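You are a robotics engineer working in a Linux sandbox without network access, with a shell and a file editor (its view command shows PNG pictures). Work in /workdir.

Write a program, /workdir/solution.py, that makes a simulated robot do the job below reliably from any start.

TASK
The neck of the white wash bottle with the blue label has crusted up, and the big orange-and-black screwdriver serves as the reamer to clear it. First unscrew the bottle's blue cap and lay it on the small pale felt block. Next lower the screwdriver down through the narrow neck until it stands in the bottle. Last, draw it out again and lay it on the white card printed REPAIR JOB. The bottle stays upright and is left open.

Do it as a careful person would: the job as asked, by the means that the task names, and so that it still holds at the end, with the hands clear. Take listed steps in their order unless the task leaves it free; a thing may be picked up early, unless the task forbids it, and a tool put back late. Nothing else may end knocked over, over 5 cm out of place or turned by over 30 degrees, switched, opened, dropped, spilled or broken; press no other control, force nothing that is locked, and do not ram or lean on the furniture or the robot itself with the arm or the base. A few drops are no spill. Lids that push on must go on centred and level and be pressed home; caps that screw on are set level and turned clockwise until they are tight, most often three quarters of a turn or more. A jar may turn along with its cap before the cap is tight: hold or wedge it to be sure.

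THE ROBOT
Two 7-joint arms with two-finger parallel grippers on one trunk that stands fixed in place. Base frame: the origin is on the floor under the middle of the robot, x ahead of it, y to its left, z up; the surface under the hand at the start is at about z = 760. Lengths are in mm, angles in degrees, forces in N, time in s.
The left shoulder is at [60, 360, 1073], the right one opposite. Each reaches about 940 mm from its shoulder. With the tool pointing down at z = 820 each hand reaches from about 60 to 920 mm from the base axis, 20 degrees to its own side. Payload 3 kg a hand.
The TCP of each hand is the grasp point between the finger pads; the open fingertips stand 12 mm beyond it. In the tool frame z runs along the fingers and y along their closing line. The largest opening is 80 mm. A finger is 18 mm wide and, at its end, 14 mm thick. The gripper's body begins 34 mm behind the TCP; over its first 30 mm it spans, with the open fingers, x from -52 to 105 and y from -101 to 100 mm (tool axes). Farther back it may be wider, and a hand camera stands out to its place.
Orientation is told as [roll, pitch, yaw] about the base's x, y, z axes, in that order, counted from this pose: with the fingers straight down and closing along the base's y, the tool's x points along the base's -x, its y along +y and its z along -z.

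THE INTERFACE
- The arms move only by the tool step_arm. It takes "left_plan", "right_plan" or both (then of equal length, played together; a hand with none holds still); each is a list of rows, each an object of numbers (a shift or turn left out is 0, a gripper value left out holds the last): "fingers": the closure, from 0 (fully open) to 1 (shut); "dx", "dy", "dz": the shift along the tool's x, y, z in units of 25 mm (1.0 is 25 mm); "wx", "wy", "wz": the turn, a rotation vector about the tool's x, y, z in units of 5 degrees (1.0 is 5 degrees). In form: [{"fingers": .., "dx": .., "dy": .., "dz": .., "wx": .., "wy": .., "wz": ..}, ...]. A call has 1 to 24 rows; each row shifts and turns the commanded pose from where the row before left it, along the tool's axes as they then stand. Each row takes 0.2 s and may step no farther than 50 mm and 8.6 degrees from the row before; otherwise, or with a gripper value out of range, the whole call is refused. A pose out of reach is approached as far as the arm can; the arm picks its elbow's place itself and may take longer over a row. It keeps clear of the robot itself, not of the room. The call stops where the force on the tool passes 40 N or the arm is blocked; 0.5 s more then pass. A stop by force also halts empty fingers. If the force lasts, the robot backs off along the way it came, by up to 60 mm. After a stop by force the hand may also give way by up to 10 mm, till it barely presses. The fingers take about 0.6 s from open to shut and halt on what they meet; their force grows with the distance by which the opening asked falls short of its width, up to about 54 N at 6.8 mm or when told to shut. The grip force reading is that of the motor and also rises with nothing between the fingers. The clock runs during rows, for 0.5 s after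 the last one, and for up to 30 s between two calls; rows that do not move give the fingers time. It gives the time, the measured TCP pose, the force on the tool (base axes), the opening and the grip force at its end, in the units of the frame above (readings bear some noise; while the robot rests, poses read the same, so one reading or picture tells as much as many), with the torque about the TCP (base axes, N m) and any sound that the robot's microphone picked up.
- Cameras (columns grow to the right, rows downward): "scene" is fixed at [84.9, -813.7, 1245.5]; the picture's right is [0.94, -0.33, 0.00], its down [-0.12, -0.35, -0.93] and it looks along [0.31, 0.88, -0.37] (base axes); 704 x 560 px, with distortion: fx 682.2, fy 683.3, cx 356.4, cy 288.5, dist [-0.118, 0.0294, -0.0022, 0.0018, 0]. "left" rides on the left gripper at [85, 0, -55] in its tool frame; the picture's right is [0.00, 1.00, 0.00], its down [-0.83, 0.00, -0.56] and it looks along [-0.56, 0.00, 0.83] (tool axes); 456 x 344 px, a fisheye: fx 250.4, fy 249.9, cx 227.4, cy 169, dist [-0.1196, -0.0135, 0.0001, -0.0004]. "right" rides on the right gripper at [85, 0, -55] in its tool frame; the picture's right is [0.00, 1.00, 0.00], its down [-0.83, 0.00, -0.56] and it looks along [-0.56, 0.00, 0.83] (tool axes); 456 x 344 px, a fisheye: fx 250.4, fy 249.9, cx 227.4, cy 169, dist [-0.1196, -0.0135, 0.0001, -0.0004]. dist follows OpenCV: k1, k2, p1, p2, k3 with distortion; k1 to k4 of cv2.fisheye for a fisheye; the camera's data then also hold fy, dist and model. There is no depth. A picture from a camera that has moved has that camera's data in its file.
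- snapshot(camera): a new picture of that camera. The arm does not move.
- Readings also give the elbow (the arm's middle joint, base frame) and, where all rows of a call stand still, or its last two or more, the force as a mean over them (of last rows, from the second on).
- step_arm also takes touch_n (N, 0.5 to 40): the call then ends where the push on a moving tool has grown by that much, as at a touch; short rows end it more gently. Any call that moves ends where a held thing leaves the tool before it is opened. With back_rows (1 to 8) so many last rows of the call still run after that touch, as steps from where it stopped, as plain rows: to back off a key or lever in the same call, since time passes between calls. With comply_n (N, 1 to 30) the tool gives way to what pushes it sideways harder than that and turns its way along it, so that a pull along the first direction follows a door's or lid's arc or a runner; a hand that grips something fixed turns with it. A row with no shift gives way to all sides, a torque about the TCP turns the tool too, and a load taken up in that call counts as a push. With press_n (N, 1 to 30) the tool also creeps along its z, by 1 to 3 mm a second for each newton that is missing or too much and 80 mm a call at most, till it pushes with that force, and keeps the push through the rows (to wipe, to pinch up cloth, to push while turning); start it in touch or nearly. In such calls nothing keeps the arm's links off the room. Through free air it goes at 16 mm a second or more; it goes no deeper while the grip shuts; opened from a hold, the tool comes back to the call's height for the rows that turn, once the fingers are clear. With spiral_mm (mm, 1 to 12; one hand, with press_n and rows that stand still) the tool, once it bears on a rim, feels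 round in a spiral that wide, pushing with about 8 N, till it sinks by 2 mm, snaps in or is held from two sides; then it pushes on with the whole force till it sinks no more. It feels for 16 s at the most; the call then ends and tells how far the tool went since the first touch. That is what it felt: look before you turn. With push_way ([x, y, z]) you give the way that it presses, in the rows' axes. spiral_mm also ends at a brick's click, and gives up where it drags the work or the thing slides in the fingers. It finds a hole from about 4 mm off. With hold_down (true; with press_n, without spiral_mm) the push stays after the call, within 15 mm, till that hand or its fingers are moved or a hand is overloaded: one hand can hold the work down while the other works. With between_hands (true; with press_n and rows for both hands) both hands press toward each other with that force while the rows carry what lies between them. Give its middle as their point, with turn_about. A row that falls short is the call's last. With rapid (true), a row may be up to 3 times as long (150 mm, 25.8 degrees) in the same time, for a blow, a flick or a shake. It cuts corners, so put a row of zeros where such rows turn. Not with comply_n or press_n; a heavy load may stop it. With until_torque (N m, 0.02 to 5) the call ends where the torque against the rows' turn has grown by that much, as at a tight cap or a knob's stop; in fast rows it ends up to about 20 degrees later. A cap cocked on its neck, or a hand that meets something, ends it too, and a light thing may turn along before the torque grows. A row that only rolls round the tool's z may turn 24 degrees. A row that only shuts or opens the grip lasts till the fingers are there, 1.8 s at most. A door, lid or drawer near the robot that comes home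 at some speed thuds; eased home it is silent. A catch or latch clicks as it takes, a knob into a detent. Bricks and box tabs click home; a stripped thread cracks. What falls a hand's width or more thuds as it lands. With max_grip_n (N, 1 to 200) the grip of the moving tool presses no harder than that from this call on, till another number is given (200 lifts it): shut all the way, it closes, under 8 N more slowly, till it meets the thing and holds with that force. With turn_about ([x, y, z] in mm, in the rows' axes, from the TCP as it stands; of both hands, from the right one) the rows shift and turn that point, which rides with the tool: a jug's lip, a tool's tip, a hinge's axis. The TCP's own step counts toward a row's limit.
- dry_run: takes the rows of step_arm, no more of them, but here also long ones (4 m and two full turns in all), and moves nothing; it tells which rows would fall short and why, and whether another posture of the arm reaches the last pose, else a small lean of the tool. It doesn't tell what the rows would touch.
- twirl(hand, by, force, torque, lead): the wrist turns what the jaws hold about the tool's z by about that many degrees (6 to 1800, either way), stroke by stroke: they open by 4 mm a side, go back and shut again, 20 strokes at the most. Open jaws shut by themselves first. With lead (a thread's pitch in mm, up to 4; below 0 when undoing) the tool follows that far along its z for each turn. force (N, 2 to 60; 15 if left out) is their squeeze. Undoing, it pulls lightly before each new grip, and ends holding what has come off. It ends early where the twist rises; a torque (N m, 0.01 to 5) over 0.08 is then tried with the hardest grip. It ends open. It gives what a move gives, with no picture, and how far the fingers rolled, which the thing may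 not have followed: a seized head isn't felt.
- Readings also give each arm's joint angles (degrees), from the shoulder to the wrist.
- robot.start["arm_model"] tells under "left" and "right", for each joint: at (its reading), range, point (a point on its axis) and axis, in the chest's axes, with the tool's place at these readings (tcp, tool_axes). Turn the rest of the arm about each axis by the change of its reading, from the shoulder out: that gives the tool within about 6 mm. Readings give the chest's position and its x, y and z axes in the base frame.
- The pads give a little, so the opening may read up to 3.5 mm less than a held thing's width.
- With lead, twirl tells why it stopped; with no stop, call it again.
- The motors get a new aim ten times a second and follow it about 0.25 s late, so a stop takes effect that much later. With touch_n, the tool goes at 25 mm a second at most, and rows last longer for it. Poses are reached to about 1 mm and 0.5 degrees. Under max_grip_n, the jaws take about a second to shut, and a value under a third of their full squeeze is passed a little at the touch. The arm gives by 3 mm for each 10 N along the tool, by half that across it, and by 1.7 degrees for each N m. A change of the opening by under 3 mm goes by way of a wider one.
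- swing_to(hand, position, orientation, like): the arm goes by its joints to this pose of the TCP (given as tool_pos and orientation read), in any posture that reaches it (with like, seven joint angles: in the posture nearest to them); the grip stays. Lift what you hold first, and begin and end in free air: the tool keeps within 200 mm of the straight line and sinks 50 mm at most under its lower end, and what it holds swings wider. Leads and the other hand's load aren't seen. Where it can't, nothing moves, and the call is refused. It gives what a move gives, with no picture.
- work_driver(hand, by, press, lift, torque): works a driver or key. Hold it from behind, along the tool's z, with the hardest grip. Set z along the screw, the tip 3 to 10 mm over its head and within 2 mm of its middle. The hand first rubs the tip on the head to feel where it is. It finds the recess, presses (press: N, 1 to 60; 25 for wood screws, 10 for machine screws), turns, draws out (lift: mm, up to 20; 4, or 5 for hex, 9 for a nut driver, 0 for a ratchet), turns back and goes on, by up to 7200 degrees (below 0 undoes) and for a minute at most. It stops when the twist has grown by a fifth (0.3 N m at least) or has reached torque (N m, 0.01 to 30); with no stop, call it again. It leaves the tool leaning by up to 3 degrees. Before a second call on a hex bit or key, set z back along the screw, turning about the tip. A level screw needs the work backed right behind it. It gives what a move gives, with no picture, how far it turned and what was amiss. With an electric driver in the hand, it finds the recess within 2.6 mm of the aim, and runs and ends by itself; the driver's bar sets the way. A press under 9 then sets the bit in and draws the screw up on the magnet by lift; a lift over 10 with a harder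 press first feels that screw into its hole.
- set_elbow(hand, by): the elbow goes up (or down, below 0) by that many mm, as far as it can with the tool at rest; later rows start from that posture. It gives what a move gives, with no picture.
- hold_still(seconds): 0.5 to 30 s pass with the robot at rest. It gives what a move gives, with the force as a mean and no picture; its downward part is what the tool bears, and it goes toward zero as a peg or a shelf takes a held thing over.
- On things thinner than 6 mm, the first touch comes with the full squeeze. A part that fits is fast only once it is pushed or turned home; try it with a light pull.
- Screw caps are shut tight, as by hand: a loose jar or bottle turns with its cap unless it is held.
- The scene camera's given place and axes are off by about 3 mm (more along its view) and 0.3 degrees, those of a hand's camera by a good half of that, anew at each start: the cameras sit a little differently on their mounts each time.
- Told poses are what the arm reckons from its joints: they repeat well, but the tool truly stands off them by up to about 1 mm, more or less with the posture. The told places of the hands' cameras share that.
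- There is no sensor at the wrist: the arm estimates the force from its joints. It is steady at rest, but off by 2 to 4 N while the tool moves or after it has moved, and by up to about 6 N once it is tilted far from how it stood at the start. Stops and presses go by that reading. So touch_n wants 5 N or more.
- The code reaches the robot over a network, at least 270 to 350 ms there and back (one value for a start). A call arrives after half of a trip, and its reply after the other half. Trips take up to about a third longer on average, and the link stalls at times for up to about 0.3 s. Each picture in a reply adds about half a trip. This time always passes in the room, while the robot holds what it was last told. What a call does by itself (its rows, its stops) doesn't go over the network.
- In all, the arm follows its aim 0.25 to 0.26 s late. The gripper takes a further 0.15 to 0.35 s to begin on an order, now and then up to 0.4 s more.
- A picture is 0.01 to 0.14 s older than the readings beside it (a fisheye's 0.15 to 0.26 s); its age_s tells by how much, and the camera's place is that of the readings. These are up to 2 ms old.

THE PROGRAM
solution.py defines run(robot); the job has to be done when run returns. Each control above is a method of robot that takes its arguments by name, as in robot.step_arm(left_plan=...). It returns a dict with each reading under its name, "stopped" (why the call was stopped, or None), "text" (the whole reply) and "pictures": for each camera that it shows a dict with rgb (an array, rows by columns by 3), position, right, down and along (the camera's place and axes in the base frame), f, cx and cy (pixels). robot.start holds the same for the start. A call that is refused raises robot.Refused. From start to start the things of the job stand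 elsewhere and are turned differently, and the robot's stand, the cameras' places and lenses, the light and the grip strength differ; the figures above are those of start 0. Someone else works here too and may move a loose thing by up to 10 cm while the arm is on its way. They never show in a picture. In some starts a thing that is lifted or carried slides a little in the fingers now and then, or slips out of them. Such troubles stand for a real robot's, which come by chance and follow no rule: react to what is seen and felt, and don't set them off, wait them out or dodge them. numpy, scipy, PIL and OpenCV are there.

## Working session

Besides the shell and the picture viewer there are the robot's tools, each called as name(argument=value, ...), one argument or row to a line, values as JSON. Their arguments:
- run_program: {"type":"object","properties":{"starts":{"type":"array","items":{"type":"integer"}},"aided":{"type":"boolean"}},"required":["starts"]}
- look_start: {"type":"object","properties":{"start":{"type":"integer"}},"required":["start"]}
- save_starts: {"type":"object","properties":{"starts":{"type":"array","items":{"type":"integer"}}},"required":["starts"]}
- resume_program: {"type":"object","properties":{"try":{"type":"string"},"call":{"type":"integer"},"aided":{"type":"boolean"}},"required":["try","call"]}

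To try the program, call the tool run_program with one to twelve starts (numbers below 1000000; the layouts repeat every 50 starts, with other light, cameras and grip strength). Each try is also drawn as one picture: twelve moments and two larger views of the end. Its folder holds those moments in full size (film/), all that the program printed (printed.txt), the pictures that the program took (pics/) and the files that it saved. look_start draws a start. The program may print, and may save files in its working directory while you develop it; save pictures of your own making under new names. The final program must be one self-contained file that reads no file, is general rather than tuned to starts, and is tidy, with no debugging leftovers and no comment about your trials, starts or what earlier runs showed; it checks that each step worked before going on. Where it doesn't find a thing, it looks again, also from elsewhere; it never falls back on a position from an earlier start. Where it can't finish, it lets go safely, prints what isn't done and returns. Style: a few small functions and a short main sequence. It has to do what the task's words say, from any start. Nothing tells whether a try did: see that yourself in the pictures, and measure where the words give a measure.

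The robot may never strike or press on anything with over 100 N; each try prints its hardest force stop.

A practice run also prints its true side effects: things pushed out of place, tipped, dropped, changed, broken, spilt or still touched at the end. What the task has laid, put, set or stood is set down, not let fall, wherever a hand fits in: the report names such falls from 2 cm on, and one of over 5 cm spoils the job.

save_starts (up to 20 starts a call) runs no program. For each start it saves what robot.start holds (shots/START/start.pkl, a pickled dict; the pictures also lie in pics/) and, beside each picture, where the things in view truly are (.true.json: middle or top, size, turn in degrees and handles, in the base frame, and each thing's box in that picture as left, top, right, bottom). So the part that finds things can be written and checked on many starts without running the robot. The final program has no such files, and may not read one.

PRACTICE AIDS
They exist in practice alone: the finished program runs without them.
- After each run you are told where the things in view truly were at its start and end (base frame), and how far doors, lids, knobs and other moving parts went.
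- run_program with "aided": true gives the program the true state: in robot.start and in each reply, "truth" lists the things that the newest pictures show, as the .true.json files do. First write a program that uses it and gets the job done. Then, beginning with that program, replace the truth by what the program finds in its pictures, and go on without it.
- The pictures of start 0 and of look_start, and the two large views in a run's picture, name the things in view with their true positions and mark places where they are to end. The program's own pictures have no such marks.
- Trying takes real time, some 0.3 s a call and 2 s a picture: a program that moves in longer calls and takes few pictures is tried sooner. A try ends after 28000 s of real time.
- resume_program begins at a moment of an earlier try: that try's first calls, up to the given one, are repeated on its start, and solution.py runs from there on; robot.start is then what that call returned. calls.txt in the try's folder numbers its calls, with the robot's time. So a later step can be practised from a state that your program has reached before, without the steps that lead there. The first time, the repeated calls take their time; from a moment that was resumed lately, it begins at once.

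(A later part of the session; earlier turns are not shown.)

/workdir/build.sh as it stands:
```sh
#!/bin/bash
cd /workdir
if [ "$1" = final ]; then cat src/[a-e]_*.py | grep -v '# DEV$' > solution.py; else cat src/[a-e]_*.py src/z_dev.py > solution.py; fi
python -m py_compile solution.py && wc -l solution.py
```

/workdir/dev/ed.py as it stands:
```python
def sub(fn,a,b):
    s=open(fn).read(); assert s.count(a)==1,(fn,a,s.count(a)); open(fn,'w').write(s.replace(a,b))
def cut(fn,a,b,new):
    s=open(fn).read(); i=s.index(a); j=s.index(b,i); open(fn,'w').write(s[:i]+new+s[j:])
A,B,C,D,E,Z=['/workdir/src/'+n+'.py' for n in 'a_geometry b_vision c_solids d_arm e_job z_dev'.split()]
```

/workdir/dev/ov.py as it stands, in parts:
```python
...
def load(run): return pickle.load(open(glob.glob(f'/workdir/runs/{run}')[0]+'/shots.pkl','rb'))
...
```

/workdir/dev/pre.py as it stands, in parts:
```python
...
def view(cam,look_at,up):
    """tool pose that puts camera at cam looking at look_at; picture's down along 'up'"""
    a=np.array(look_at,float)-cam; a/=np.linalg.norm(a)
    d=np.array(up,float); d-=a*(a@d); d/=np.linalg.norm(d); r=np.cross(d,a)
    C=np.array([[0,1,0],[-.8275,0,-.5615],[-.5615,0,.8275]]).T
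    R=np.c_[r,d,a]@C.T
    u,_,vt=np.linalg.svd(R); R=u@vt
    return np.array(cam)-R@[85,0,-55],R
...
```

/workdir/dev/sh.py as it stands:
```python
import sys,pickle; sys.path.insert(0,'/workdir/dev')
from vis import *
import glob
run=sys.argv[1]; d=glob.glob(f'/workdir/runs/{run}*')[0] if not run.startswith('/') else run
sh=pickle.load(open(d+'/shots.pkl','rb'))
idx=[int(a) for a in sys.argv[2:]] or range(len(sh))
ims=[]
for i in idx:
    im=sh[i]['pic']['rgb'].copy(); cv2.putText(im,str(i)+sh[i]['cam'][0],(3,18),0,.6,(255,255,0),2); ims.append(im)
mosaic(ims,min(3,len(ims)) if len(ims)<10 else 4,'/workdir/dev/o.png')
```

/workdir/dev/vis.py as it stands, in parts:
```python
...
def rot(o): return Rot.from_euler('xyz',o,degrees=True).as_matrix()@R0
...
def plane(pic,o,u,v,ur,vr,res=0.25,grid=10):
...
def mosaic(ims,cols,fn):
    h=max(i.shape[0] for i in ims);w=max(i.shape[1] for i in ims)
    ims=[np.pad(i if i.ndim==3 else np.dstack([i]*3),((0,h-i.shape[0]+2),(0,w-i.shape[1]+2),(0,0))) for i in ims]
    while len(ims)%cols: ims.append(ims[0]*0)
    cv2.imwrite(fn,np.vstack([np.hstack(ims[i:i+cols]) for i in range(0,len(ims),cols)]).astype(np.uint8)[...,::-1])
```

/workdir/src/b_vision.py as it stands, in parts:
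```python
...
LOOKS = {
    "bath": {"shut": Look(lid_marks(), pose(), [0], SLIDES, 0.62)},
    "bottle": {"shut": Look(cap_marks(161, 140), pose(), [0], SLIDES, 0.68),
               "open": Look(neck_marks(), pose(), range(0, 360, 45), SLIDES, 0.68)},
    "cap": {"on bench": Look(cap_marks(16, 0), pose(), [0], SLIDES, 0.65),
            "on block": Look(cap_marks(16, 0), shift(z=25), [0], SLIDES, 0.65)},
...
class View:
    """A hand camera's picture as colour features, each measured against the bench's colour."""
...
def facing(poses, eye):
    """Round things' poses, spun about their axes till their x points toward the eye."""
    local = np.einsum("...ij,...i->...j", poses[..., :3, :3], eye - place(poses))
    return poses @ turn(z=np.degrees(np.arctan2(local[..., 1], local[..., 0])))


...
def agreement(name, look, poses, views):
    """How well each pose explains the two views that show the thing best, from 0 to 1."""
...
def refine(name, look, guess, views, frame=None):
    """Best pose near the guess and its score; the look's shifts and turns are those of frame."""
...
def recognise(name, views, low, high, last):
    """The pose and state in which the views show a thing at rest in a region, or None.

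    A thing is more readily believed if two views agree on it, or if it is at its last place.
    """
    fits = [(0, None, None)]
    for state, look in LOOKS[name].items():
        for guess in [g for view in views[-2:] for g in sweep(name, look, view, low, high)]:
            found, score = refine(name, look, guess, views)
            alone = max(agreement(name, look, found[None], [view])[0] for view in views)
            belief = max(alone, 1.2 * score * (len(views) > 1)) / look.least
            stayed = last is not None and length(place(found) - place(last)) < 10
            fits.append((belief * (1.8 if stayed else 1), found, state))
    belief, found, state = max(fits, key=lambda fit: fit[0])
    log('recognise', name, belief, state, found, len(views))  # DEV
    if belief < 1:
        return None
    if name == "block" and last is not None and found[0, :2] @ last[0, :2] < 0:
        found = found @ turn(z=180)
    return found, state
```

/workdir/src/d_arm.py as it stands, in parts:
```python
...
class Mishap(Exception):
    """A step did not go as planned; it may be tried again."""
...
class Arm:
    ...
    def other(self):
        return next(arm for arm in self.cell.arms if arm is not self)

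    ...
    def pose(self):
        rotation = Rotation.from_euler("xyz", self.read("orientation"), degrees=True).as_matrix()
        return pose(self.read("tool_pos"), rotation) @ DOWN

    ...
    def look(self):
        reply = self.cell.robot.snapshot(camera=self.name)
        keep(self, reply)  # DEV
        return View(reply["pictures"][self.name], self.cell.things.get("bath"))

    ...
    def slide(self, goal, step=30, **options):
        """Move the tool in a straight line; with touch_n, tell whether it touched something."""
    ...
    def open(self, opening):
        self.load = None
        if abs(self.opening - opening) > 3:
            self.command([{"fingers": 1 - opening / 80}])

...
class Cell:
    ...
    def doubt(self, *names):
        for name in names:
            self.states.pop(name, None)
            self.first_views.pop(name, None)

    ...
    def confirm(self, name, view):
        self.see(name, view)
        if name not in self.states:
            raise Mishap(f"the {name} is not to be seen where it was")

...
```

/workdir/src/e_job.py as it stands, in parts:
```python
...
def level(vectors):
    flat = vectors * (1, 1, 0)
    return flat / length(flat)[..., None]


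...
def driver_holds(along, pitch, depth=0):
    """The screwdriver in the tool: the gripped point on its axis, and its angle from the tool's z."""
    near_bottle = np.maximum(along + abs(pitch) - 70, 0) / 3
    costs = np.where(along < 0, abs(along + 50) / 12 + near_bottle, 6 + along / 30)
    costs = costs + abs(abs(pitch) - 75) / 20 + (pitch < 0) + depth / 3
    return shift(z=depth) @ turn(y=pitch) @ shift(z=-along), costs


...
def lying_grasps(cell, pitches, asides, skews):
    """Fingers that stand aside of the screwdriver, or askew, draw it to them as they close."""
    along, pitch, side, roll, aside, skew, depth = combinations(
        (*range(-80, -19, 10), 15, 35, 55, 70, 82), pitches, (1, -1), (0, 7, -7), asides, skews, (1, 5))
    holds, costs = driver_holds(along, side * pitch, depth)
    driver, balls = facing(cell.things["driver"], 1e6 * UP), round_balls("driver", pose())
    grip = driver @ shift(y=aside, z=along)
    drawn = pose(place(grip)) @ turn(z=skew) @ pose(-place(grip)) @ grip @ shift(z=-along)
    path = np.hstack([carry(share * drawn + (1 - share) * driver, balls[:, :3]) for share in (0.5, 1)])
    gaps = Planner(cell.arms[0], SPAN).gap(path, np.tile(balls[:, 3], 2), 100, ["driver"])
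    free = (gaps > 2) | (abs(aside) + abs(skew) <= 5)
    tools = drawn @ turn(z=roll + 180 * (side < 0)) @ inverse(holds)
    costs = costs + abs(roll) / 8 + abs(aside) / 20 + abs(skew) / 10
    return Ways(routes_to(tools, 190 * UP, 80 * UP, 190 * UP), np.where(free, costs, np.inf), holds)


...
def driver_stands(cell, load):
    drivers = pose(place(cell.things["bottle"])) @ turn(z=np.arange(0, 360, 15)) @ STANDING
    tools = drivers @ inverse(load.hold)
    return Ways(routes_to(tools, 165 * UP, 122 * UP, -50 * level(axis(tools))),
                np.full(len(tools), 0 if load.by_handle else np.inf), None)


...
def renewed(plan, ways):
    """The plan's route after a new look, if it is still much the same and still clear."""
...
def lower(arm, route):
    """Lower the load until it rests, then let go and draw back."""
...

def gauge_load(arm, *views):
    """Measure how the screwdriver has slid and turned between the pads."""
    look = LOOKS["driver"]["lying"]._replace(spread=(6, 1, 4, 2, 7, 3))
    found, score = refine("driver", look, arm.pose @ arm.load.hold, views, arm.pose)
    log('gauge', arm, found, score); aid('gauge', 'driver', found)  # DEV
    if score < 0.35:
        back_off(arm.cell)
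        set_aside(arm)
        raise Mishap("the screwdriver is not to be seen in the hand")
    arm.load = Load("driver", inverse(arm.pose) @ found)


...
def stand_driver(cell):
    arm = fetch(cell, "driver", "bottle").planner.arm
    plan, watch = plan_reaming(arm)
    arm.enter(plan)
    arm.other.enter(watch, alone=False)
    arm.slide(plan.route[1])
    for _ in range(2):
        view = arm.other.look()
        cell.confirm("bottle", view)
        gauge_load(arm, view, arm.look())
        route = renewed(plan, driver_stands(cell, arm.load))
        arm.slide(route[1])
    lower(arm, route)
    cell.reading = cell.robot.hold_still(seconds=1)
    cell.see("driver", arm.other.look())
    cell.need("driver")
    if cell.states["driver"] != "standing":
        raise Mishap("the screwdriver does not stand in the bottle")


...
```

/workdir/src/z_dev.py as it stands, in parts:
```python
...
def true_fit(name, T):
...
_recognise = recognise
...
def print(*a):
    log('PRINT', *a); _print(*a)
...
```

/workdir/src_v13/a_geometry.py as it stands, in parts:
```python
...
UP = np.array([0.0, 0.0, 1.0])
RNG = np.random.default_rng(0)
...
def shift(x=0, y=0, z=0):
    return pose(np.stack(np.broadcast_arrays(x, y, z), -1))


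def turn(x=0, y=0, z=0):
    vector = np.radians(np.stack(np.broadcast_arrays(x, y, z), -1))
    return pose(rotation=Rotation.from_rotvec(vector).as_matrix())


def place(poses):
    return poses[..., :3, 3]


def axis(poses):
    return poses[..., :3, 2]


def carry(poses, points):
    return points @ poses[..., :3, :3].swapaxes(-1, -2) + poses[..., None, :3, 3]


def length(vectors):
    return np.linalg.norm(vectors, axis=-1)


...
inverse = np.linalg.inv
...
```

```bash
cd /workdir && python dev/sh.py 015_start72 18 19 20 21 23 24; grep -n -i "stop\|force" runs/017_start63/calls.txt | head -5 | cut -c1-200; grep -n "the force on\|stopped in" runs/017_start63/log.txt | grep -v "changed by" | cut -c1-200; tail -20 runs/017_start63/log.txt | grep -v swing | cut -c1-200; cat dev/vis.py | head -40
```

```text
 61.9 recognise driver 2.02 lying [363.5 93.5 773.0 | -93 -55 -88] 1
 61.9    err [-4.5, -0.5, 0.0]
 61.9 PRINT case -80 51 0 30
 65.0 enter L cost 9.31 [324.0 23.4 778.0 | -157 -43 -51] gap 12.22 links 72.97 [39 24 20 141 -74 46 -24]
 65.0 slide L [403 166 964] miss 0.59 0.22 [18 -17 10 154 11 43 -99] F [1 -0 0] 
 65.0 look 40 L t 335.30
 65.4 recognise driver 2.40 lying [364.7 95.5 773.0 | -93 -54 -88] 1
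 65.4    err [-3.3, 1.5, 0.0]
 66.3 slide L [325 26 858] miss 1.19 0.21 [36 9 24 146 -61 47 -37] F [0 -1 3] 
 66.3 look 41 L t 338.50
 66.6 recognise driver 2.23 lying [364.1 95.6 773.0 | -93 -54 -88] 1
 66.6    err [-3.9, 1.6, 0.0]
 67.4 slide L [324 26 858] miss 0.95 0.14 [36 9 24 146 -61 46 -37] F [-1 -0 1] 
 67.4 slide L [324 26 778] miss 1.12 0.49 [39 24 21 141 -74 47 -24] F [0 -0 1] 
 67.4 grip left 19.10
 67.4 PRINT fail the left hand did not get its grip
 67.4 slide L [324 26 858] miss 0.81 0.14 [36 9 25 146 -61 47 -37] F [-2 -2 1] 
 67.4 slide L [324 23 968] miss 1.07 0.29 [37 -9 26 147 -42 52 -57] F [-0 -2 2] 
import numpy as np, cv2, pickle
from scipy.spatial.transform import Rotation as Rot
R0=np.diag([-1.,1,-1])
def rot(o): return Rot.from_euler('xyz',o,degrees=True).as_matrix()@R0
def project(pic,P):
    d=np.asarray(P,float)-pic['position']
    x,y,z=d@pic['right'],d@pic['down'],d@pic['along']; k=pic['dist']
    if pic['model']=='fisheye':
        r=np.hypot(x,y)+1e-9; t=np.arctan2(r,z); t2=t*t
        s=t*(1+t2*(k[0]+t2*(k[1]+t2*(k[2]+t2*k[3]))))/r; u,v=x*s,y*s; bad=t>1.2
    else:
        x,y=x/z,y/z; r2=x*x+y*y; s=1+r2*(k[0]+r2*(k[1]+r2*k[4]))
        u=x*s+2*k[2]*x*y+k[3]*(r2+2*x*x); v=y*s+k[2]*(r2+2*y*y)+2*k[3]*x*y; bad=(z<=0)|(r2>1)
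    return np.where(bad[...,None],-99,np.stack([u*pic['f']+pic['cx'],v*pic['fy']+pic['cy']],-1))
def plane(pic,o,u,v,ur,vr,res=0.25,grid=10):
    a=np.arange(ur[0],ur[1],res);b=np.arange(vr[0],vr[1],res)
    P=np.array(o)+a[None,:,None]*np.array(u)+b[:,None,None]*np.array(v)
    m=project(pic,P).astype(np.float32)
    im=cv2.remap(pic['rgb'],m[...,0],m[...,1],cv2.INTER_CUBIC)
    if grid:
        ov=im.copy()
        for g in range(int(np.ceil(ur[0]/grid))*grid,int(ur[1]),grid):
            x=int((g-ur[0])/res); cv2.line(ov,(x,0),(x,im.shape[0]),(255,0,0) if g==0 else (0,255,0),1)
            if g%(2*grid)==0: cv2.putText(im,str(g),(x+1,12),0,.4,(255,255,0));cv2.putText(ov,str(g),(x+1,12),0,.4,(255,255,0))
        for g in range(int(np.ceil(vr[0]/grid))*grid,int(vr[1]),grid):
            y=int((g-vr[0])/res); cv2.line(ov,(0,y),(im.shape[1],y),(255,0,0) if g==0 else (0,255,0),1)
            cv2.putText(im,str(g),(1,y-1),0,.4,(255,255,0));cv2.putText(ov,str(g),(1,y-1),0,.4,(255,255,0))
        im=cv2.addWeighted(im,.7,ov,.3,0)
    return im
def mosaic(ims,cols,fn):
    h=max(i.shape[0] for i in ims);w=max(i.shape[1] for i in ims)
    ims=[np.pad(i if i.ndim==3 else np.dstack([i]*3),((0,h-i.shape[0]+2),(0,w-i.shape[1]+2),(0,0))) for i in ims]
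    while len(ims)%cols: ims.append(ims[0]*0)
    cv2.imwrite(fn,np.vstack([np.hstack(ims[i:i+cols]) for i in range(0,len(ims),cols)]).astype(np.uint8)[...,::-1])
```

View /workdir/dev/o.png

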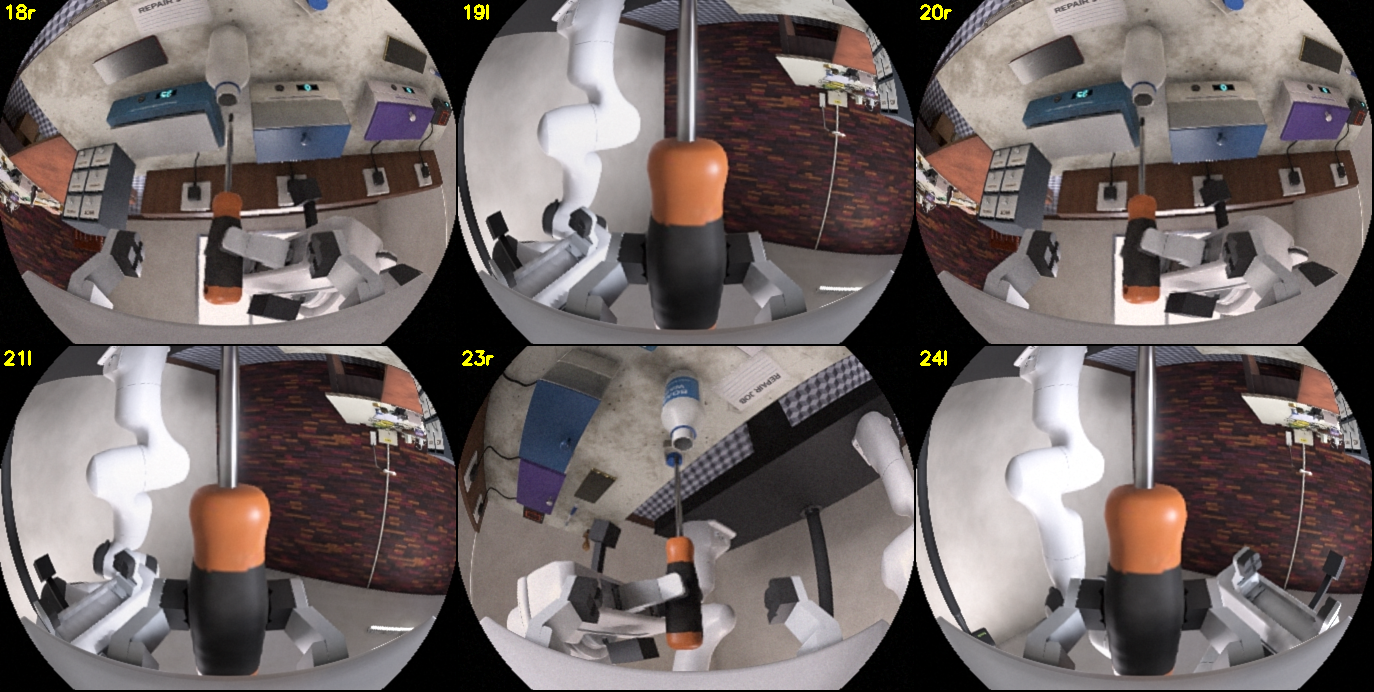

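```bash
cd /workdir && cat dev/ev.py | head -50; cat > /tmp/t2.py <<'EOF'
import sys,glob,pickle; sys.path.insert(0,'/workdir/dev')
from plt import *
rows=[]
for d in sorted(glob.glob('/workdir/runs/01[45]_*')):
    for i,s in enumerate(pickle.load(open(d+'/shots.pkl','rb'))):
        for kind,name,fit in s['asked']:
            if name=='bottle' and kind!='gauge' and fit and 'bottle' in s['truth']:
                t=np.array([*s['truth']['bottle']['centre'][:2],918]); eye=np.array(s['pic']['position']); ray=t-eye; h=level(ray)
                e=place(fit[0])-t; e[2]=0
                rows.append((fit[1],d[-11:],i,np.degrees(np.arctan2(-ray[2],length(ray[:2]))),length(ray),e@h,e@np.cross(UP,h),bool(s['loads']['left'] or s['loads']['right'])))
for st in('open','shut'):
  for lo,hi in((0,45),(45,55),(55,65),(65,75),(75,90)):
    r=np.array([x[4:7] for x in rows if x[0]==st and lo<=x[3]<hi])
    if len(r): print(st,lo,hi,len(r),'dist',r[:,0].mean().round(),'along',r[:,1].mean().round(1),r[:,1].std().round(1),'lat',r[:,2].mean().round(1),r[:,2].std().round(1))
for x in rows:
    if x[0]=='open' and np.hypot(x[5],x[6])>3.2: print(x[1],x[2],np.round(x[3:7],1),x[7])
EOF
python /tmp/t2.py
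```

```text
from ov import *
from multiprocessing import Pool
def cases(name,pats):
    out=[]
    for pat in pats:
        for d in sorted(glob.glob(f'/workdir/runs/{pat}')):
            try: sh=pickle.load(open(d+'/shots.pkl','rb'))
            except Exception: continue
            for i,s in enumerate(sh):
                for kind,n,fit in s.get('asked',[]):
                    if n==name and kind in('confirm','search') and s.get('truth') and name in s['true_all']:
                        T=s['true_all']; at,state=S.true_fit(name,T); bath=s['things'].get('bath')
                        c=dict(run=d.split('/')[-1].replace('start',''),i=i,kind=kind,pic=s['pic'],at=at,state=state,bath=bath,name=name)
                        v=View(s['pic'],bath); L=LOOKS[name][state]
                        W=carry(facing(at,v.eye) if name in OUTLINES else at,L.marks[:,:3]); u,w=v.pixels(W); ok=u>0
                        rays=W+np.linspace(0.02,1,40)[:,None,None]*(v.eye-W)
                        if name not in('bottle','bath') and 'bottle' in T and state!='standing': ok&=distance(OUTLINES['bottle'],S.true_fit('bottle',T)[0],rays).min(0)>0
                        if name!='bath' and bath is not None: ok&=distance(BOXES['bath'][:5],bath,rays).min(0)>0
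                        tool=pose(s['now'][s['cam']+'_tool_pos'],vis.rot(s['now'][s['cam']+'_orientation']))
                        near=v.eye+np.linspace(20,200,40)[:,None,None]*(W-v.eye)/length(W-v.eye)[:,None]
                        ok&=distance(fingers(s['now'][s['cam']+'_gripper_width']),tool,near).min(0)>0
                        ld=s['loads'][s['cam']]
                        if ld and kind=='search': ok&=distance(OUTLINES[ld[0]],tool@ld[1],near).min(0)>0
                        c['vis']=ok.mean(); c['off']=np.degrees(np.arccos((W.mean(0)-v.eye)@v.axes[:,2]/length(W.mean(0)-v.eye))); c['far']=length(W.mean(0)-v.eye)
                        c['standing']='driver' in T and T['driver']['centre'][2]>880 and T['driver']['centre'][2]<925
                        out.append(c)
    return out
def region(c):
    if c['kind']=='confirm': return place(c['at'])-130,place(c['at'])+130
    if c['bath'] is None: return (380,-250),(1050,450)
    b=place(c['bath']); return b-(330,620,0),b+(240,620,0)
def judge(c):
    name,at,state=c['name'],c['at'],c['state']; v=S.View(c['pic'],c['bath'])
    tr,fa=(-1,at),(-1,at,state)
    for st,look in LOOKS[name].items():
        for g in sweep(name,look,v,*region(c)):
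            P,sc=refine(name,look,g,[v]); d=length(place(P)-place(at)); good=d<10 and st==state
            if good and name in('card','driver','block'): k=2 if name=='driver' else 0; good=abs((inverse(P)@at)[k,k])>0.96
            if good: tr=max(tr,(sc,P),key=lambda r:r[0])
            elif d>(35 if name in('block','card') else 15) or st!=state: fa=max(fa,(sc,P,st),key=lambda r:r[0])
    loc=max([refine(name,LOOKS[name][state],at@turn(z=a),[v]) for a in ((0,180) if name=='card' else (0,))],key=lambda r:r[1])
    return dict(true=tr,false=fa,loc=loc)
def evaluate(C):
    with Pool(2) as p: return [{**c,**r} for c,r in zip(C,p.map(judge,C))]
def report(R,tag=''):
    name=R[0]['name']
    for kind in('confirm','search'):
      for st in LOOKS[name]:
        Q=[r for r in R if r['kind']==kind and r['state']==st]
        if not Q: continue
open 0 45 1 dist 273.0 along 0.3 0.0 lat 0.2 0.0
open 45 55 37 dist 293.0 along 1.6 2.5 lat 0.2 1.5
open 55 65 18 dist 159.0 along -0.5 1.3 lat -0.6 1.3
open 75 90 21 dist 312.0 along -0.1 1.5 lat -0.4 1.3
shut 0 45 20 dist 245.0 along 0.3 2.5 lat 0.2 1.3
shut 45 55 29 dist 174.0 along -0.4 1.7 lat 0.0 1.1
shut 55 65 57 dist 187.0 along -0.5 1.3 lat -0.1 1.3
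shut 65 75 2 dist 185.0 along -0.6 2.0 lat 1.7 0.9
015_start64 15 [ 45.2 295.1   3.3   1.9] True
015_start64 17 [ 45.2 295.1   3.3   1.9] True
015_start64 24 [ 79.2 312.    1.   -3.3] False
015_start65 15 [ 46.  291.9   6.8   0. ] True
015_start65 17 [ 46.  291.8   7.    0. ] True
015_start72 18 [ 45.5 294.2   5.7  -2.2] True
015_start72 20 [ 45.5 294.1   5.9  -2.3] True
015_start72 23 [ 45.6 293.    4.2  -1.1] True
015_start72 26 [ 45.6 292.8   4.4  -0.9] True
015_start72 28 [ 45.6 292.8   4.4  -0.9] True
015_start72 36 [ 79.5 312.3   3.7  -2.1] False
015_start74 9 [ 57.6 160.3  -2.5  -2.6] True
015_start74 14 [ 46.3 290.9   4.    1.9] True
015_start74 16 [ 46.3 290.7   4.1   1.8] True
```

```bash
cd /workdir && grep -n -B2 "WRONG cap" runs/015_start71/log.txt | cut -c1-150; grep -B3 "WRONG" runs/015_start65/log.txt | cut -c1-330; grep -B9 "has moved" runs/015_start74/log.txt | grep -v swing | cut -c1-200; python dev/sh.py 015_start71 12 13 16 17 33 34 35 36 37
```

```text
254- 44.7    err [-1.5, 0.7, 0.0]
255- 44.9 recognise cap 1.20 on bench [365.2 115.5 760.0 | 0 0 0] 1
256: 44.9    WRONG cap [368.0 108.0 785.0 | 0 0 0] on block {'name': 'blue bottle cap', 'centre': [368.0, 108.0, 793.0], 'size': [32.0, 32.0, 16.0], '
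--
266- 48.3    err [-1.5, 0.6, 0.0]
267- 48.4 recognise cap 2.14 on bench [365.1 114.8 760.0 | 0 0 0] 1
268: 48.4    WRONG cap [368.0 108.0 785.0 | 0 0 0] on block {'name': 'blue bottle cap', 'centre': [368.0, 108.0, 793.0], 'size': [32.0, 32.0, 16.0], '
--
278- 51.7 look 36 L t 364.80
279- 51.8 recognise cap 2.11 on bench [372.7 115.3 760.0 | 0 0 0] 1
280: 51.8    WRONG cap [368.0 108.0 785.0 | 0 0 0] on block {'name': 'blue bottle cap', 'centre': [368.0, 108.0, 793.0], 'size': [32.0, 32.0, 16.0], '
 24.4 swing L [476 472 1278] [-15 -25 -0 115 -0 85 0] off 0.40 
 24.4 look 20 R t 195.10
 25.3 recognise driver 1.99 standing [370.5 71.5 917.0 | -124 124 13] 2
 25.3    WRONG driver [374.0 64.0 917.0 | -0 -179 -6] standing {'name': 'cross screwdriver', 'centre': [375.0, 71.0, 917.0], 'size': [204.0, 34.0, 31.0], 'yaw': 95.0, 'tilt': 84, 'foot_top_z': [813.0, 1022.0], 'handles': [[375.0, 60.0, 973.0]]}
 25.3 slide R [404 12 966] miss 0.60 0.33 [8 18 16 132 79 84 30] F [0 -3 -0] 
 25.3 look 21 R t 198.20
 26.0 recognise driver 2.10 standing [369.4 73.6 917.0 | -124 124 14] 2
 26.0    WRONG driver [374.0 64.0 917.0 | -0 -179 -6] standing {'name': 'cross screwdriver', 'centre': [375.0, 71.0, 917.0], 'size': [204.0, 34.0, 31.0], 'yaw': 95.0, 'tilt': 84, 'foot_top_z': [813.0, 1022.0], 'handles': [[375.0, 60.0, 973.0]]}
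 19.6 slide L [385 -59 1132] miss 1.47 0.40 [21 3 11 120 66 90 -125] F [-1 2 1] 
 19.8 look 19 L t 201.50
 20.7 recognise driver 1.86 standing [384.5 -57.3 917.0 | -123 123 13] 2
 20.7    err [-2.5, 4.7, -0.0]
 20.7 PRINT While trying to draw the screwdriver out and lay it on the card: a thing has moved.
```

View /workdir/dev/o.png

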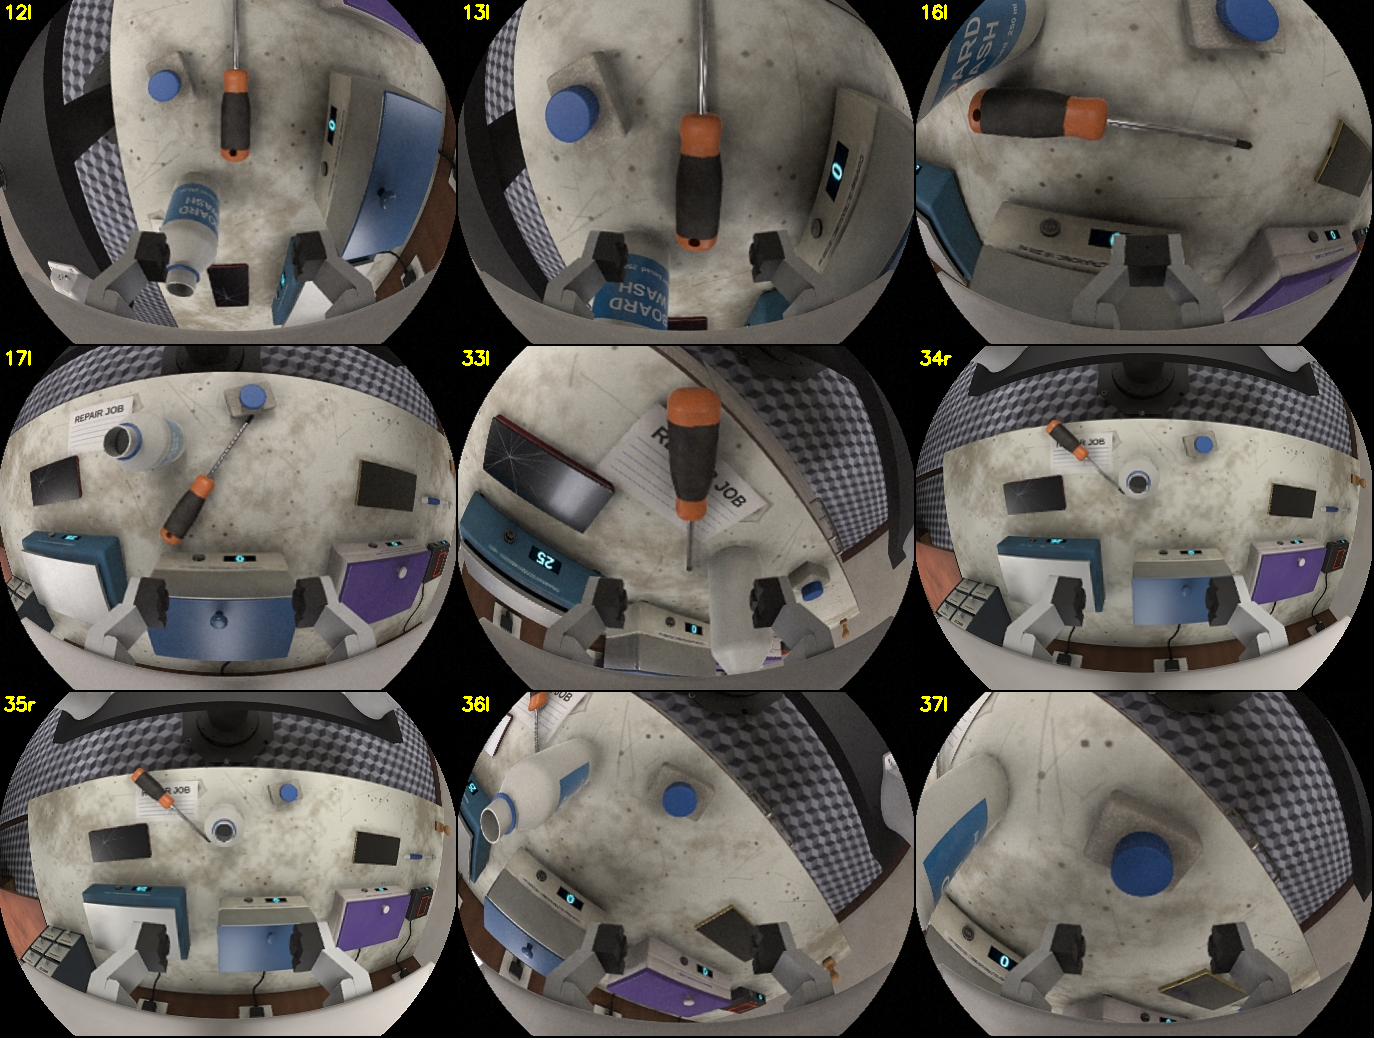

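```bash
cd /workdir && ./build.sh && cat > /tmp/t2.py <<'EOF'
import sys,glob,pickle; sys.path.insert(0,'/workdir/dev')
from plt import *
from multiprocessing import Pool
def one(d):
    sh=pickle.load(open(d+'/shots.pkl','rb')); o=[]
    for i,s in enumerate(sh):
        if i>len(sh)-8 and 'block' in s['truth'] and 'cap' in s['true_all'] and any(k=='search' for k,_,_ in s['asked']):
            at,_=S.true_fit('block',s['true_all']); v=View(s['pic'],s['things']['bath'])
            P,sc=refine('block',LOOKS['block']['lying'],at,[v]); b=place(s['things']['bath'])
            fit=S._recognise('block',[v],b-(330,620,0),b+(240,620,0),at)
            ray=place(at)-v.eye
            o.append(f"{d[-11:]} {i} far{length(ray):.0f} off{np.degrees(np.arccos(ray@v.axes[:,2]/length(ray))):.0f} sc{sc/.55:.2f} err{length(place(P)-place(at)):.1f} "+(f"fit err {length(place(fit[0])-place(at)):.1f}" if fit else 'NONE'))
    return o
if __name__=='__main__':
    with Pool(2) as p:
        for o in p.map(one,sorted(glob.glob('/workdir/runs/01[45]_*'))): print(*o,sep='\n')
EOF
python /tmp/t2.py
```

```text
1274 solution.py
014_start57 21 far484 off16 sc0.39 err0.7 NONE
014_start59 12 far419 off47 sc0.55 err4.2 NONE
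014_start59 13 far419 off47 sc0.51 err4.4 NONE
014_start59 14 far420 off47 sc0.50 err4.8 NONE
014_start59 15 far420 off47 sc0.55 err4.4 NONE
014_start59 16 far419 off47 sc0.49 err4.6 NONE
014_start60 21 far652 off48 sc0.39 err3.3 NONE
014_start61 20 far581 off41 sc0.50 err4.0 NONE
014_start62 20 far545 off35 sc0.33 err12.4 NONE
014_start66 23 far525 off30 sc0.47 err13.4 NONE
015_start59 25 far500 off24 sc0.23 err4.2 NONE
015_start63 24 far585 off43 sc0.41 err9.6 NONE
015_start64 24 far495 off20 sc0.42 err4.5 NONE
015_start65 24 far503 off23 sc0.37 err4.2 NONE
015_start65 25 far343 off7 sc0.43 err1.4 NONE
015_start67 24 far473 off14 sc0.32 err2.8 NONE
015_start69 23 far495 off29 sc0.44 err1.8 NONE
015_start71 38 far478 off21 sc0.65 err4.3 NONE
015_start71 41 far344 off13 sc1.36 err2.2 fit err 2.1
015_start72 33 far413 off37 sc0.44 err12.2 NONE
015_start72 36 far488 off26 sc0.45 err6.0 NONE
015_start73 26 far537 off33 sc0.44 err5.0 NONE
015_start74 24 far627 off44 sc0.28 err2.6 NONE
015_start74 25 far342 off5 sc0.62 err1.7 NONE
015_start74 26 far637 off59 sc0.00 err10.3 NONE
015_start75 23 far494 off24 sc0.50 err9.3 NONE
015_start77 28 far536 off33 sc0.39 err5.8 NONE
```

```bash
cd /workdir && cat > dev/gg.py <<'EOF'
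import sys,glob,pickle; sys.path.insert(0,'/workdir/dev')
from plt import *
import vis
from multiprocessing import Pool
def cases():
    out=[]
    for d in sorted(glob.glob('/workdir/runs/01[45]_*')):
        sh=pickle.load(open(d+'/shots.pkl','rb'))
        for i,s in enumerate(sh):
            g=[a for a in s['asked'] if a[0]=='gauge']
            if g and not any(a[0]=='gauge' for a in sh[i-2]['asked']):
                tool=pose(s['now'][s['cam']+'_tool_pos'],vis.rot(s['now'][s['cam']+'_orientation']))
                out.append((d[-11:],i,[sh[i-1]['pic'],s['pic']],tool,g[0][2]))
    return out
def ref2(look,guess,views,frame,counts,keep):
    def moved(steps): return frame @ pose(steps[:, :3]) @ turn(*steps[:, 3:].T) @ inverse(frame) @ guess
    mean, spread = np.zeros(6), np.diag(np.square(look.spread))
    for count in counts:
        steps = RNG.multivariate_normal(mean, spread, count)
        best = steps[np.argsort(-agreement('driver', look, moved(steps), views))[:keep]]
        mean, spread = best.mean(0), 2 * np.cov(best.T)
    found = moved(mean[None]); return found[0], agreement('driver', look, found, views)[0]
STD=(1000,400)+(200,)*5
V={'old':((6,1,4,2,7,3),1,1),'wide':((6,2,4,4,7,5),1,1),'old best3':((6,1,4,2,7,3),3,1),'wide best4':((7,1.5,5,3,8,5),4,1),'wide chain4':((7,1.5,5,3,8,5),1,4),'old chain4':((6,1,4,2,7,3),1,4)}
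def one(c):
    n,i,pics,tool,found=c; views=[View(p,None) for p in pics]; L=LOOKS['driver']['lying']; rng=np.random.default_rng(i)
    ref,sc=max([ref2(L._replace(spread=(3,1,2,2,3,2)),found,views,tool,(1500,)*8,50) for _ in range(3)],key=lambda r:r[1])
    tip=lambda P:carry(P,102*UP[None])[0]
    o={'ref':(sc,length((tip(ref)-tip(found))[:2]))}
    for k in range(5):
        g=tool@turn(rng.normal(0,1.5),rng.normal(0,8),rng.normal(0,4))@inverse(tool)@ref@shift(z=rng.normal(0,7))
        for name,(sp,best,chain) in V.items():
            fits=[(g,-1)]
            for _ in range(chain):
                start=max(fits,key=lambda r:r[1])[0]
                fits+=[ref2(L._replace(spread=sp),start,views,tool,STD,25) for _ in range(best)]
            P,s=max(fits,key=lambda r:r[1]); o.setdefault(name,[]).append((s/sc,length((tip(P)-tip(ref))[:2])))
    return n,o
if __name__=='__main__':
    with Pool(2) as p: R=p.map(one,cases())
    print([(n[-2:],*np.round(o['ref'],2).tolist()) for n,o in R])
    for k in V:
        a=np.vstack([o[k] for n,o in R]); print(k,'tip err pct50/75/90/97',np.percentile(a[:,1],(50,75,90,97)).round(1),'>4mm',(a[:,1]>4).mean().round(2),'score',np.percentile(a[:,0],(3,10,50)).round(2))
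EOF
time python dev/gg.py
```

```text
[('57', 0.58, 0.28), ('60', 0.47, 0.28), ('61', 0.54, 0.15), ('62', 0.53, 0.46), ('66', 0.63, 0.26), ('59', 0.52, 0.43), ('63', 0.52, 0.63), ('64', 0.56, 0.77), ('65', 0.49, 1.72), ('67', 0.48, 0.14), ('69', 0.55, 1.6), ('71', 0.56, 0.26), ('72', 0.54, 3.01), ('72', 0.49, 2.81), ('72', 0.5, 5.28), ('73', 0.4, 3.19), ('74', 0.5, 0.88), ('75', 0.5, 2.52), ('77', 0.51, 0.22)]
old tip err pct50/75/90/97 [0.8 1.6 3.4 5.7] >4mm 0.07 score [0.88 0.93 0.98]
wide tip err pct50/75/90/97 [1.  2.3 3.8 4.2] >4mm 0.07 score [0.9  0.92 0.97]
old best3 tip err pct50/75/90/97 [0.7 1.5 2.8 5.5] >4mm 0.06 score [0.91 0.96 0.99]
wide best4 tip err pct50/75/90/97 [0.8 2.2 3.5 9.5] >4mm 0.09 score [0.94 0.95 0.98]
wide chain4 tip err pct50/75/90/97 [ 0.6  1.9  3.2 18.2] >4mm 0.09 score [0.95 0.96 0.99]
old chain4 tip err pct50/75/90/97 [ 0.5  1.2  2.6 18.9] >4mm 0.05 score [0.94 0.96 0.99]
real	0m43.016s
user	1m18.678s
sys	0m0.483s
```

```bash
cd /workdir && cat > dev/gg2.py <<'EOF'
from gg import *
def draw(pic,Ps,cols):
    v=View(pic,None); P=Ps[0]; P=facing(P,v.eye)
    # unwarp onto the plane through the first pose
    im=vis.plane(pic,place(P),P[:3,1],axis(P),(-28,28),(-110,125),0.4,0)
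    n=P[:3,0]
    for Q,c in zip(Ps,cols):
        for t in range(-100,103,8):
            for s in(-1,1):
                q=carry(facing(Q,v.eye),np.array([[0,s*(3 if t>0 else 0),t]]))[0]; r=q-v.eye; q=v.eye+r*((place(P)-v.eye)@n)/(r@n)
                l=(q-place(P))@P[:3,:3]; cv2.circle(im,(int((l[1]+28)/.4),int((l[2]+110)/.4)),1,c,-1)
    return im
if __name__=='__main__':
    ims=[]
    for n,i,pics,tool,found in cases():
        if n[-2:] not in sys.argv[1:]: continue
        views=[View(p,None) for p in pics]; L=LOOKS['driver']['lying']
        ref,sc=max([ref2(L._replace(spread=(3,1,2,2,3,2)),found,views,tool,(1500,)*8,50) for _ in range(3)],key=lambda r:r[1])
        for p in pics:
            im=draw(p,[found,ref],[(255,0,0),(0,255,0)]); cv2.putText(im,n[-2:]+' %d'%i,(3,14),0,.5,(255,255,0)); ims.append(im)
    vis.mosaic(ims,10,'/workdir/dev/o.png')
EOF
cd dev && python gg2.py 72 73 75 65 69 57 60 66
```

```text
(no output)
```

View /workdir/dev/o.png

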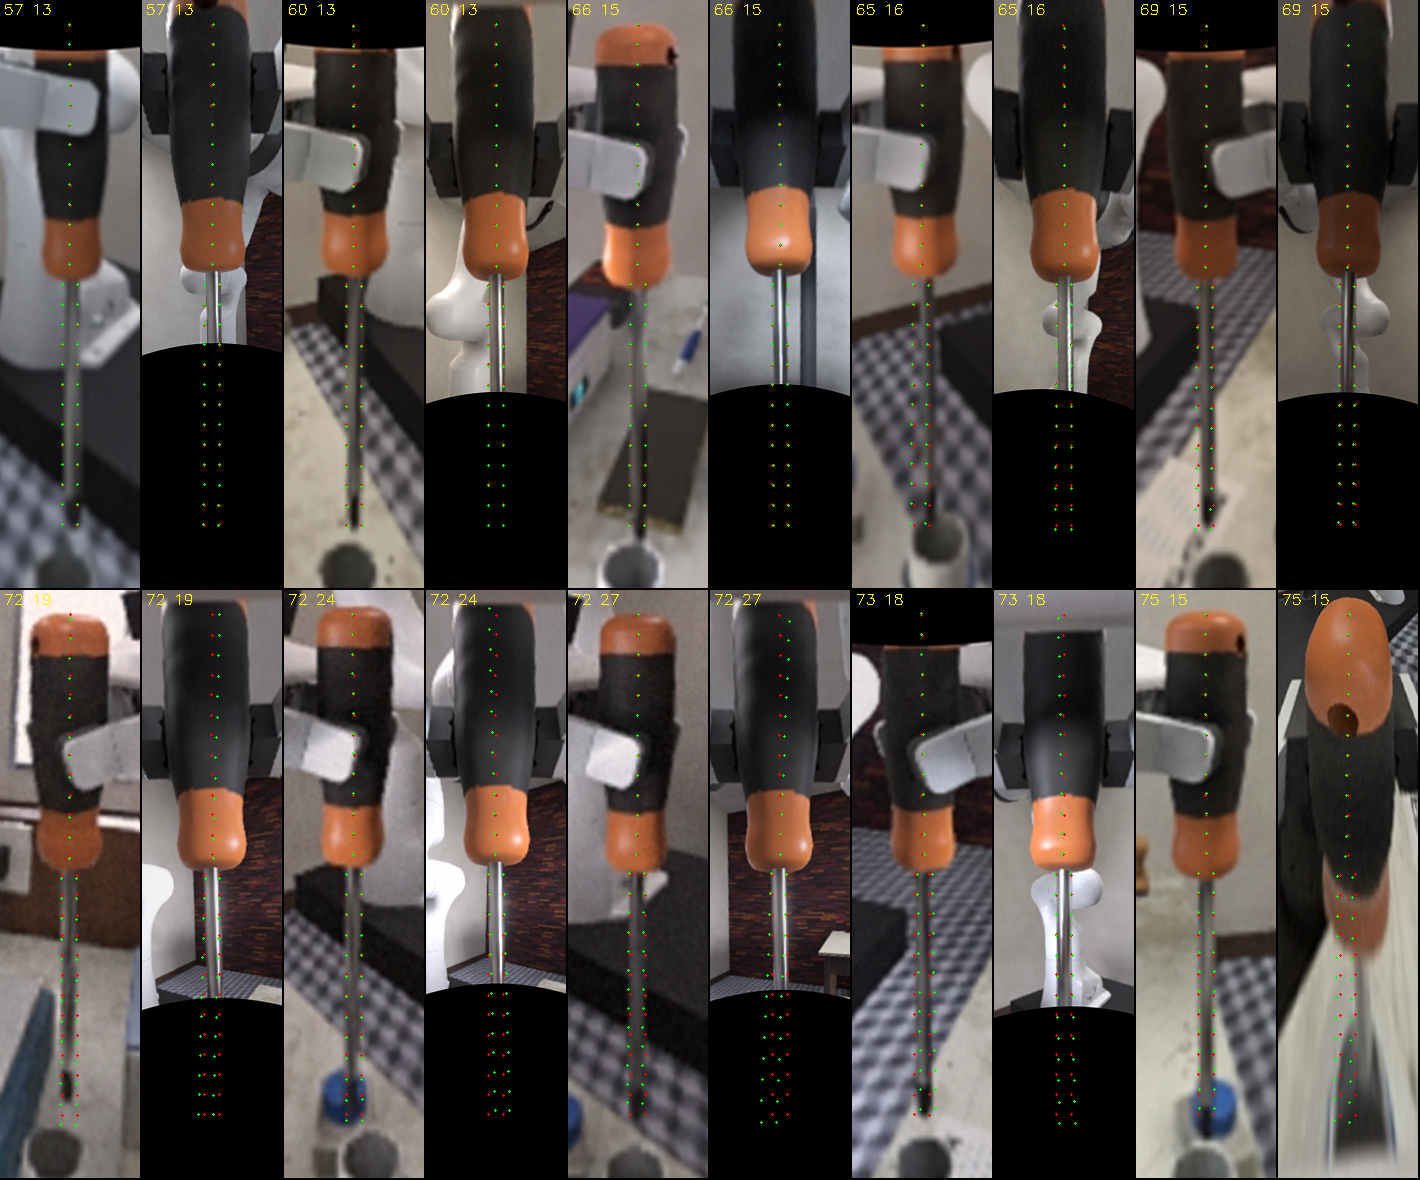

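```bash
cd /workdir && cat > dev/gg3.py <<'EOF'
from gg2 import *
L=LOOKS['driver']['lying']
def seq(g,views,tool,sps):
    scs=[]
    for v,sp in sps:
        g,s=refine('driver',L._replace(spread=sp),g,[views[v]],tool); scs.append(s)
    return g,scs
A,B=(6,0,4,0,7,0),(3,1.5,3,2,2,4)
V={'own,watch':[(1,(6,1.5,4,2,6,4)),(0,A)],'watch,own,watch':[(0,A),(1,B),(0,(3,0,3,0,3,0))],'x2':[(1,(6,1.5,4,2,6,4)),(0,A)]*2,'watch,ownlat x2':[(0,A),(1,(0,1.5,0,2,0,4))]*2}
def one(c):
    n,i,pics,tool,found=c; views=[View(p,None) for p in pics]; rng=np.random.default_rng(i)
    tip=lambda P:carry(inverse(tool)@P,102*UP[None])[0]
    o={}
    for name,sps in V.items():
        ref,sc=seq(found,views,tool,sps); rng=np.random.default_rng(i); r=[]
        for k in range(6):
            g=tool@turn(rng.normal(0,1.5),rng.normal(0,8),rng.normal(0,4))@inverse(tool)@ref@shift(z=rng.normal(0,7))
            P,s=seq(g,views,tool,sps); e=tool[:3,:3]@(tip(P)-tip(ref)); r.append((length(e[:2]),e[2],*s[-2:]))
        o[name]=(tip(ref)[1],np.array(r),ref)
    return n,o
if __name__=='__main__':
    C=cases()
    with Pool(2) as p: R=p.map(one,C)
    print('run y',[round(float(carry(inverse(c[3])@c[4],102*UP[None])[0][1]),1) for c in C])
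    for k in V:
        a=np.vstack([o[k][1] for n,o in R]); print(k,'tip err',np.percentile(a[:,0],(50,75,90,97)).round(1),'>3mm',(a[:,0]>3).mean().round(2),'z',np.percentile(abs(a[:,1]),(50,90)).round(1),'scores',np.percentile(a[:,2:],(3,10,50),axis=0).round(2).T.tolist())
        print('   y',[round(float(o[k][0]),1) for n,o in R])
    ims=[]
    for c,(n,o) in zip(C,R):
        if n[-2:] in ('72','73','75','65','69','57','60','66'):
            for p in c[2]:
                im=draw(p,[o['x2'][2],o['watch,ownlat x2'][2]],[(255,0,0),(0,255,0)]); cv2.putText(im,n[-2:]+' %d'%c[1],(3,14),0,.5,(255,255,0)); ims.append(im)
    vis.mosaic(ims,10,'/workdir/dev/o.png')
EOF
cd dev && time python gg3.py
```

```text
run y [-1.2, -0.3, 9.7, 8.0, 0.7, -5.0, -2.3, 10.2, 9.4, 0.2, 0.6, -2.5, -2.1, -0.3, -0.7, -3.1, -0.1, 5.8, -0.3]
own,watch tip err [0.3 0.8 2.2 6.8] >3mm 0.1 z [0.1 0.7] scores [[0.28, 0.36, 0.47], [0.41, 0.44, 0.6]]
   y [-1.0, -0.5, 11.8, 7.1, 0.9, -5.8, -1.6, 10.2, 9.9, -0.2, 1.1, -1.1, -5.3, -2.4, -3.5, -1.4, -0.6, 24.6, -1.0]
watch,own,watch tip err [0.3 0.7 1.5 7.6] >3mm 0.05 z [0.1 0.4] scores [[0.3, 0.37, 0.48], [0.43, 0.47, 0.6]]
   y [-1.0, -0.0, 11.4, 7.7, 0.9, -6.3, -1.5, 10.3, 9.4, 0.1, 1.0, -0.7, -5.1, -3.1, -3.7, -1.5, -0.4, 35.7, -0.7]
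x2 tip err [0.3 0.6 1.5 3. ] >3mm 0.04 z [0.1 0.4] scores [[0.3, 0.38, 0.47], [0.42, 0.46, 0.6]]
   y [-0.8, -0.2, 10.8, 7.0, 1.1, -5.8, -1.8, 10.2, 10.1, -0.4, 1.0, -1.1, -5.2, -2.3, -3.1, -1.4, -1.1, 31.5, -0.5]
watch,ownlat x2 tip err [ 0.3  1.   3.4 13.2] >3mm 0.12 z [0.1 0.9] scores [[0.43, 0.45, 0.6], [0.19, 0.28, 0.41]]
   y [-1.3, 0.0, 9.2, 7.4, 0.9, -6.8, -1.4, 11.1, 9.3, -0.1, -0.6, -2.7, -1.3, -3.5, -3.1, -1.7, -1.1, 46.3, -0.5]
real	0m25.965s
user	0m46.852s
sys	0m0.258s
```

```bash
cd /workdir && cat > /tmp/e1.py <<'EOF'
import sys; sys.path.insert(0,'/workdir/dev')
from ed import *
sub(B,"            stayed = last is not None and length(place(found) - place(last)) < 10\n",
"            stayed = last is not None and length(place(found - last)) < 10 and length(axis(found - last)) < 0.4\n")
sub(E,"abs(skew) / 10","abs(skew) / 5")
sub(E,"(pitch < 0) + depth / 3","2 * (pitch < 0) + depth / 3")
sub(E,"spread=(6, 1, 4, 2, 7, 3)","spread=(6, 1.5, 4, 2.5, 7, 4)")
sub(E,'''        view = arm.other.look()
        cell.confirm("bottle", view)
        gauge_load(arm, view, arm.look())
        route = renewed(plan, driver_stands(cell, arm.load))
        arm.slide(route[1])
    lower(arm, route)
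''','''        view = arm.other.look()
        gauge_neck(cell, view)
        gauge_load(arm, view, arm.look())
        route = renewed(plan, driver_stands(cell, arm.load))
        arm.slide(route[1])
    cell.doubt("bottle")
    lower(arm, route)
''')
sub(E,'''def gauge_load(''','''def gauge_neck(cell, view):
    """Correct the bottle's place across a slanting view; along it, the last place is the surer."""
    last = cell.things["bottle"]
    cell.confirm("bottle", view)
    ray = level(place(last) - view.eye)
    depth = place(cell.things["bottle"] - last) @ ray
    if abs(depth) > 12:
        cell.doubt("bottle")
        raise Mishap("the bottle has moved")
    cell.things["bottle"] = pose(-depth * ray) @ cell.things["bottle"]


def gauge_load(''')
EOF
python /tmp/e1.py && ./build.sh
```

```text
1287 solution.py
```

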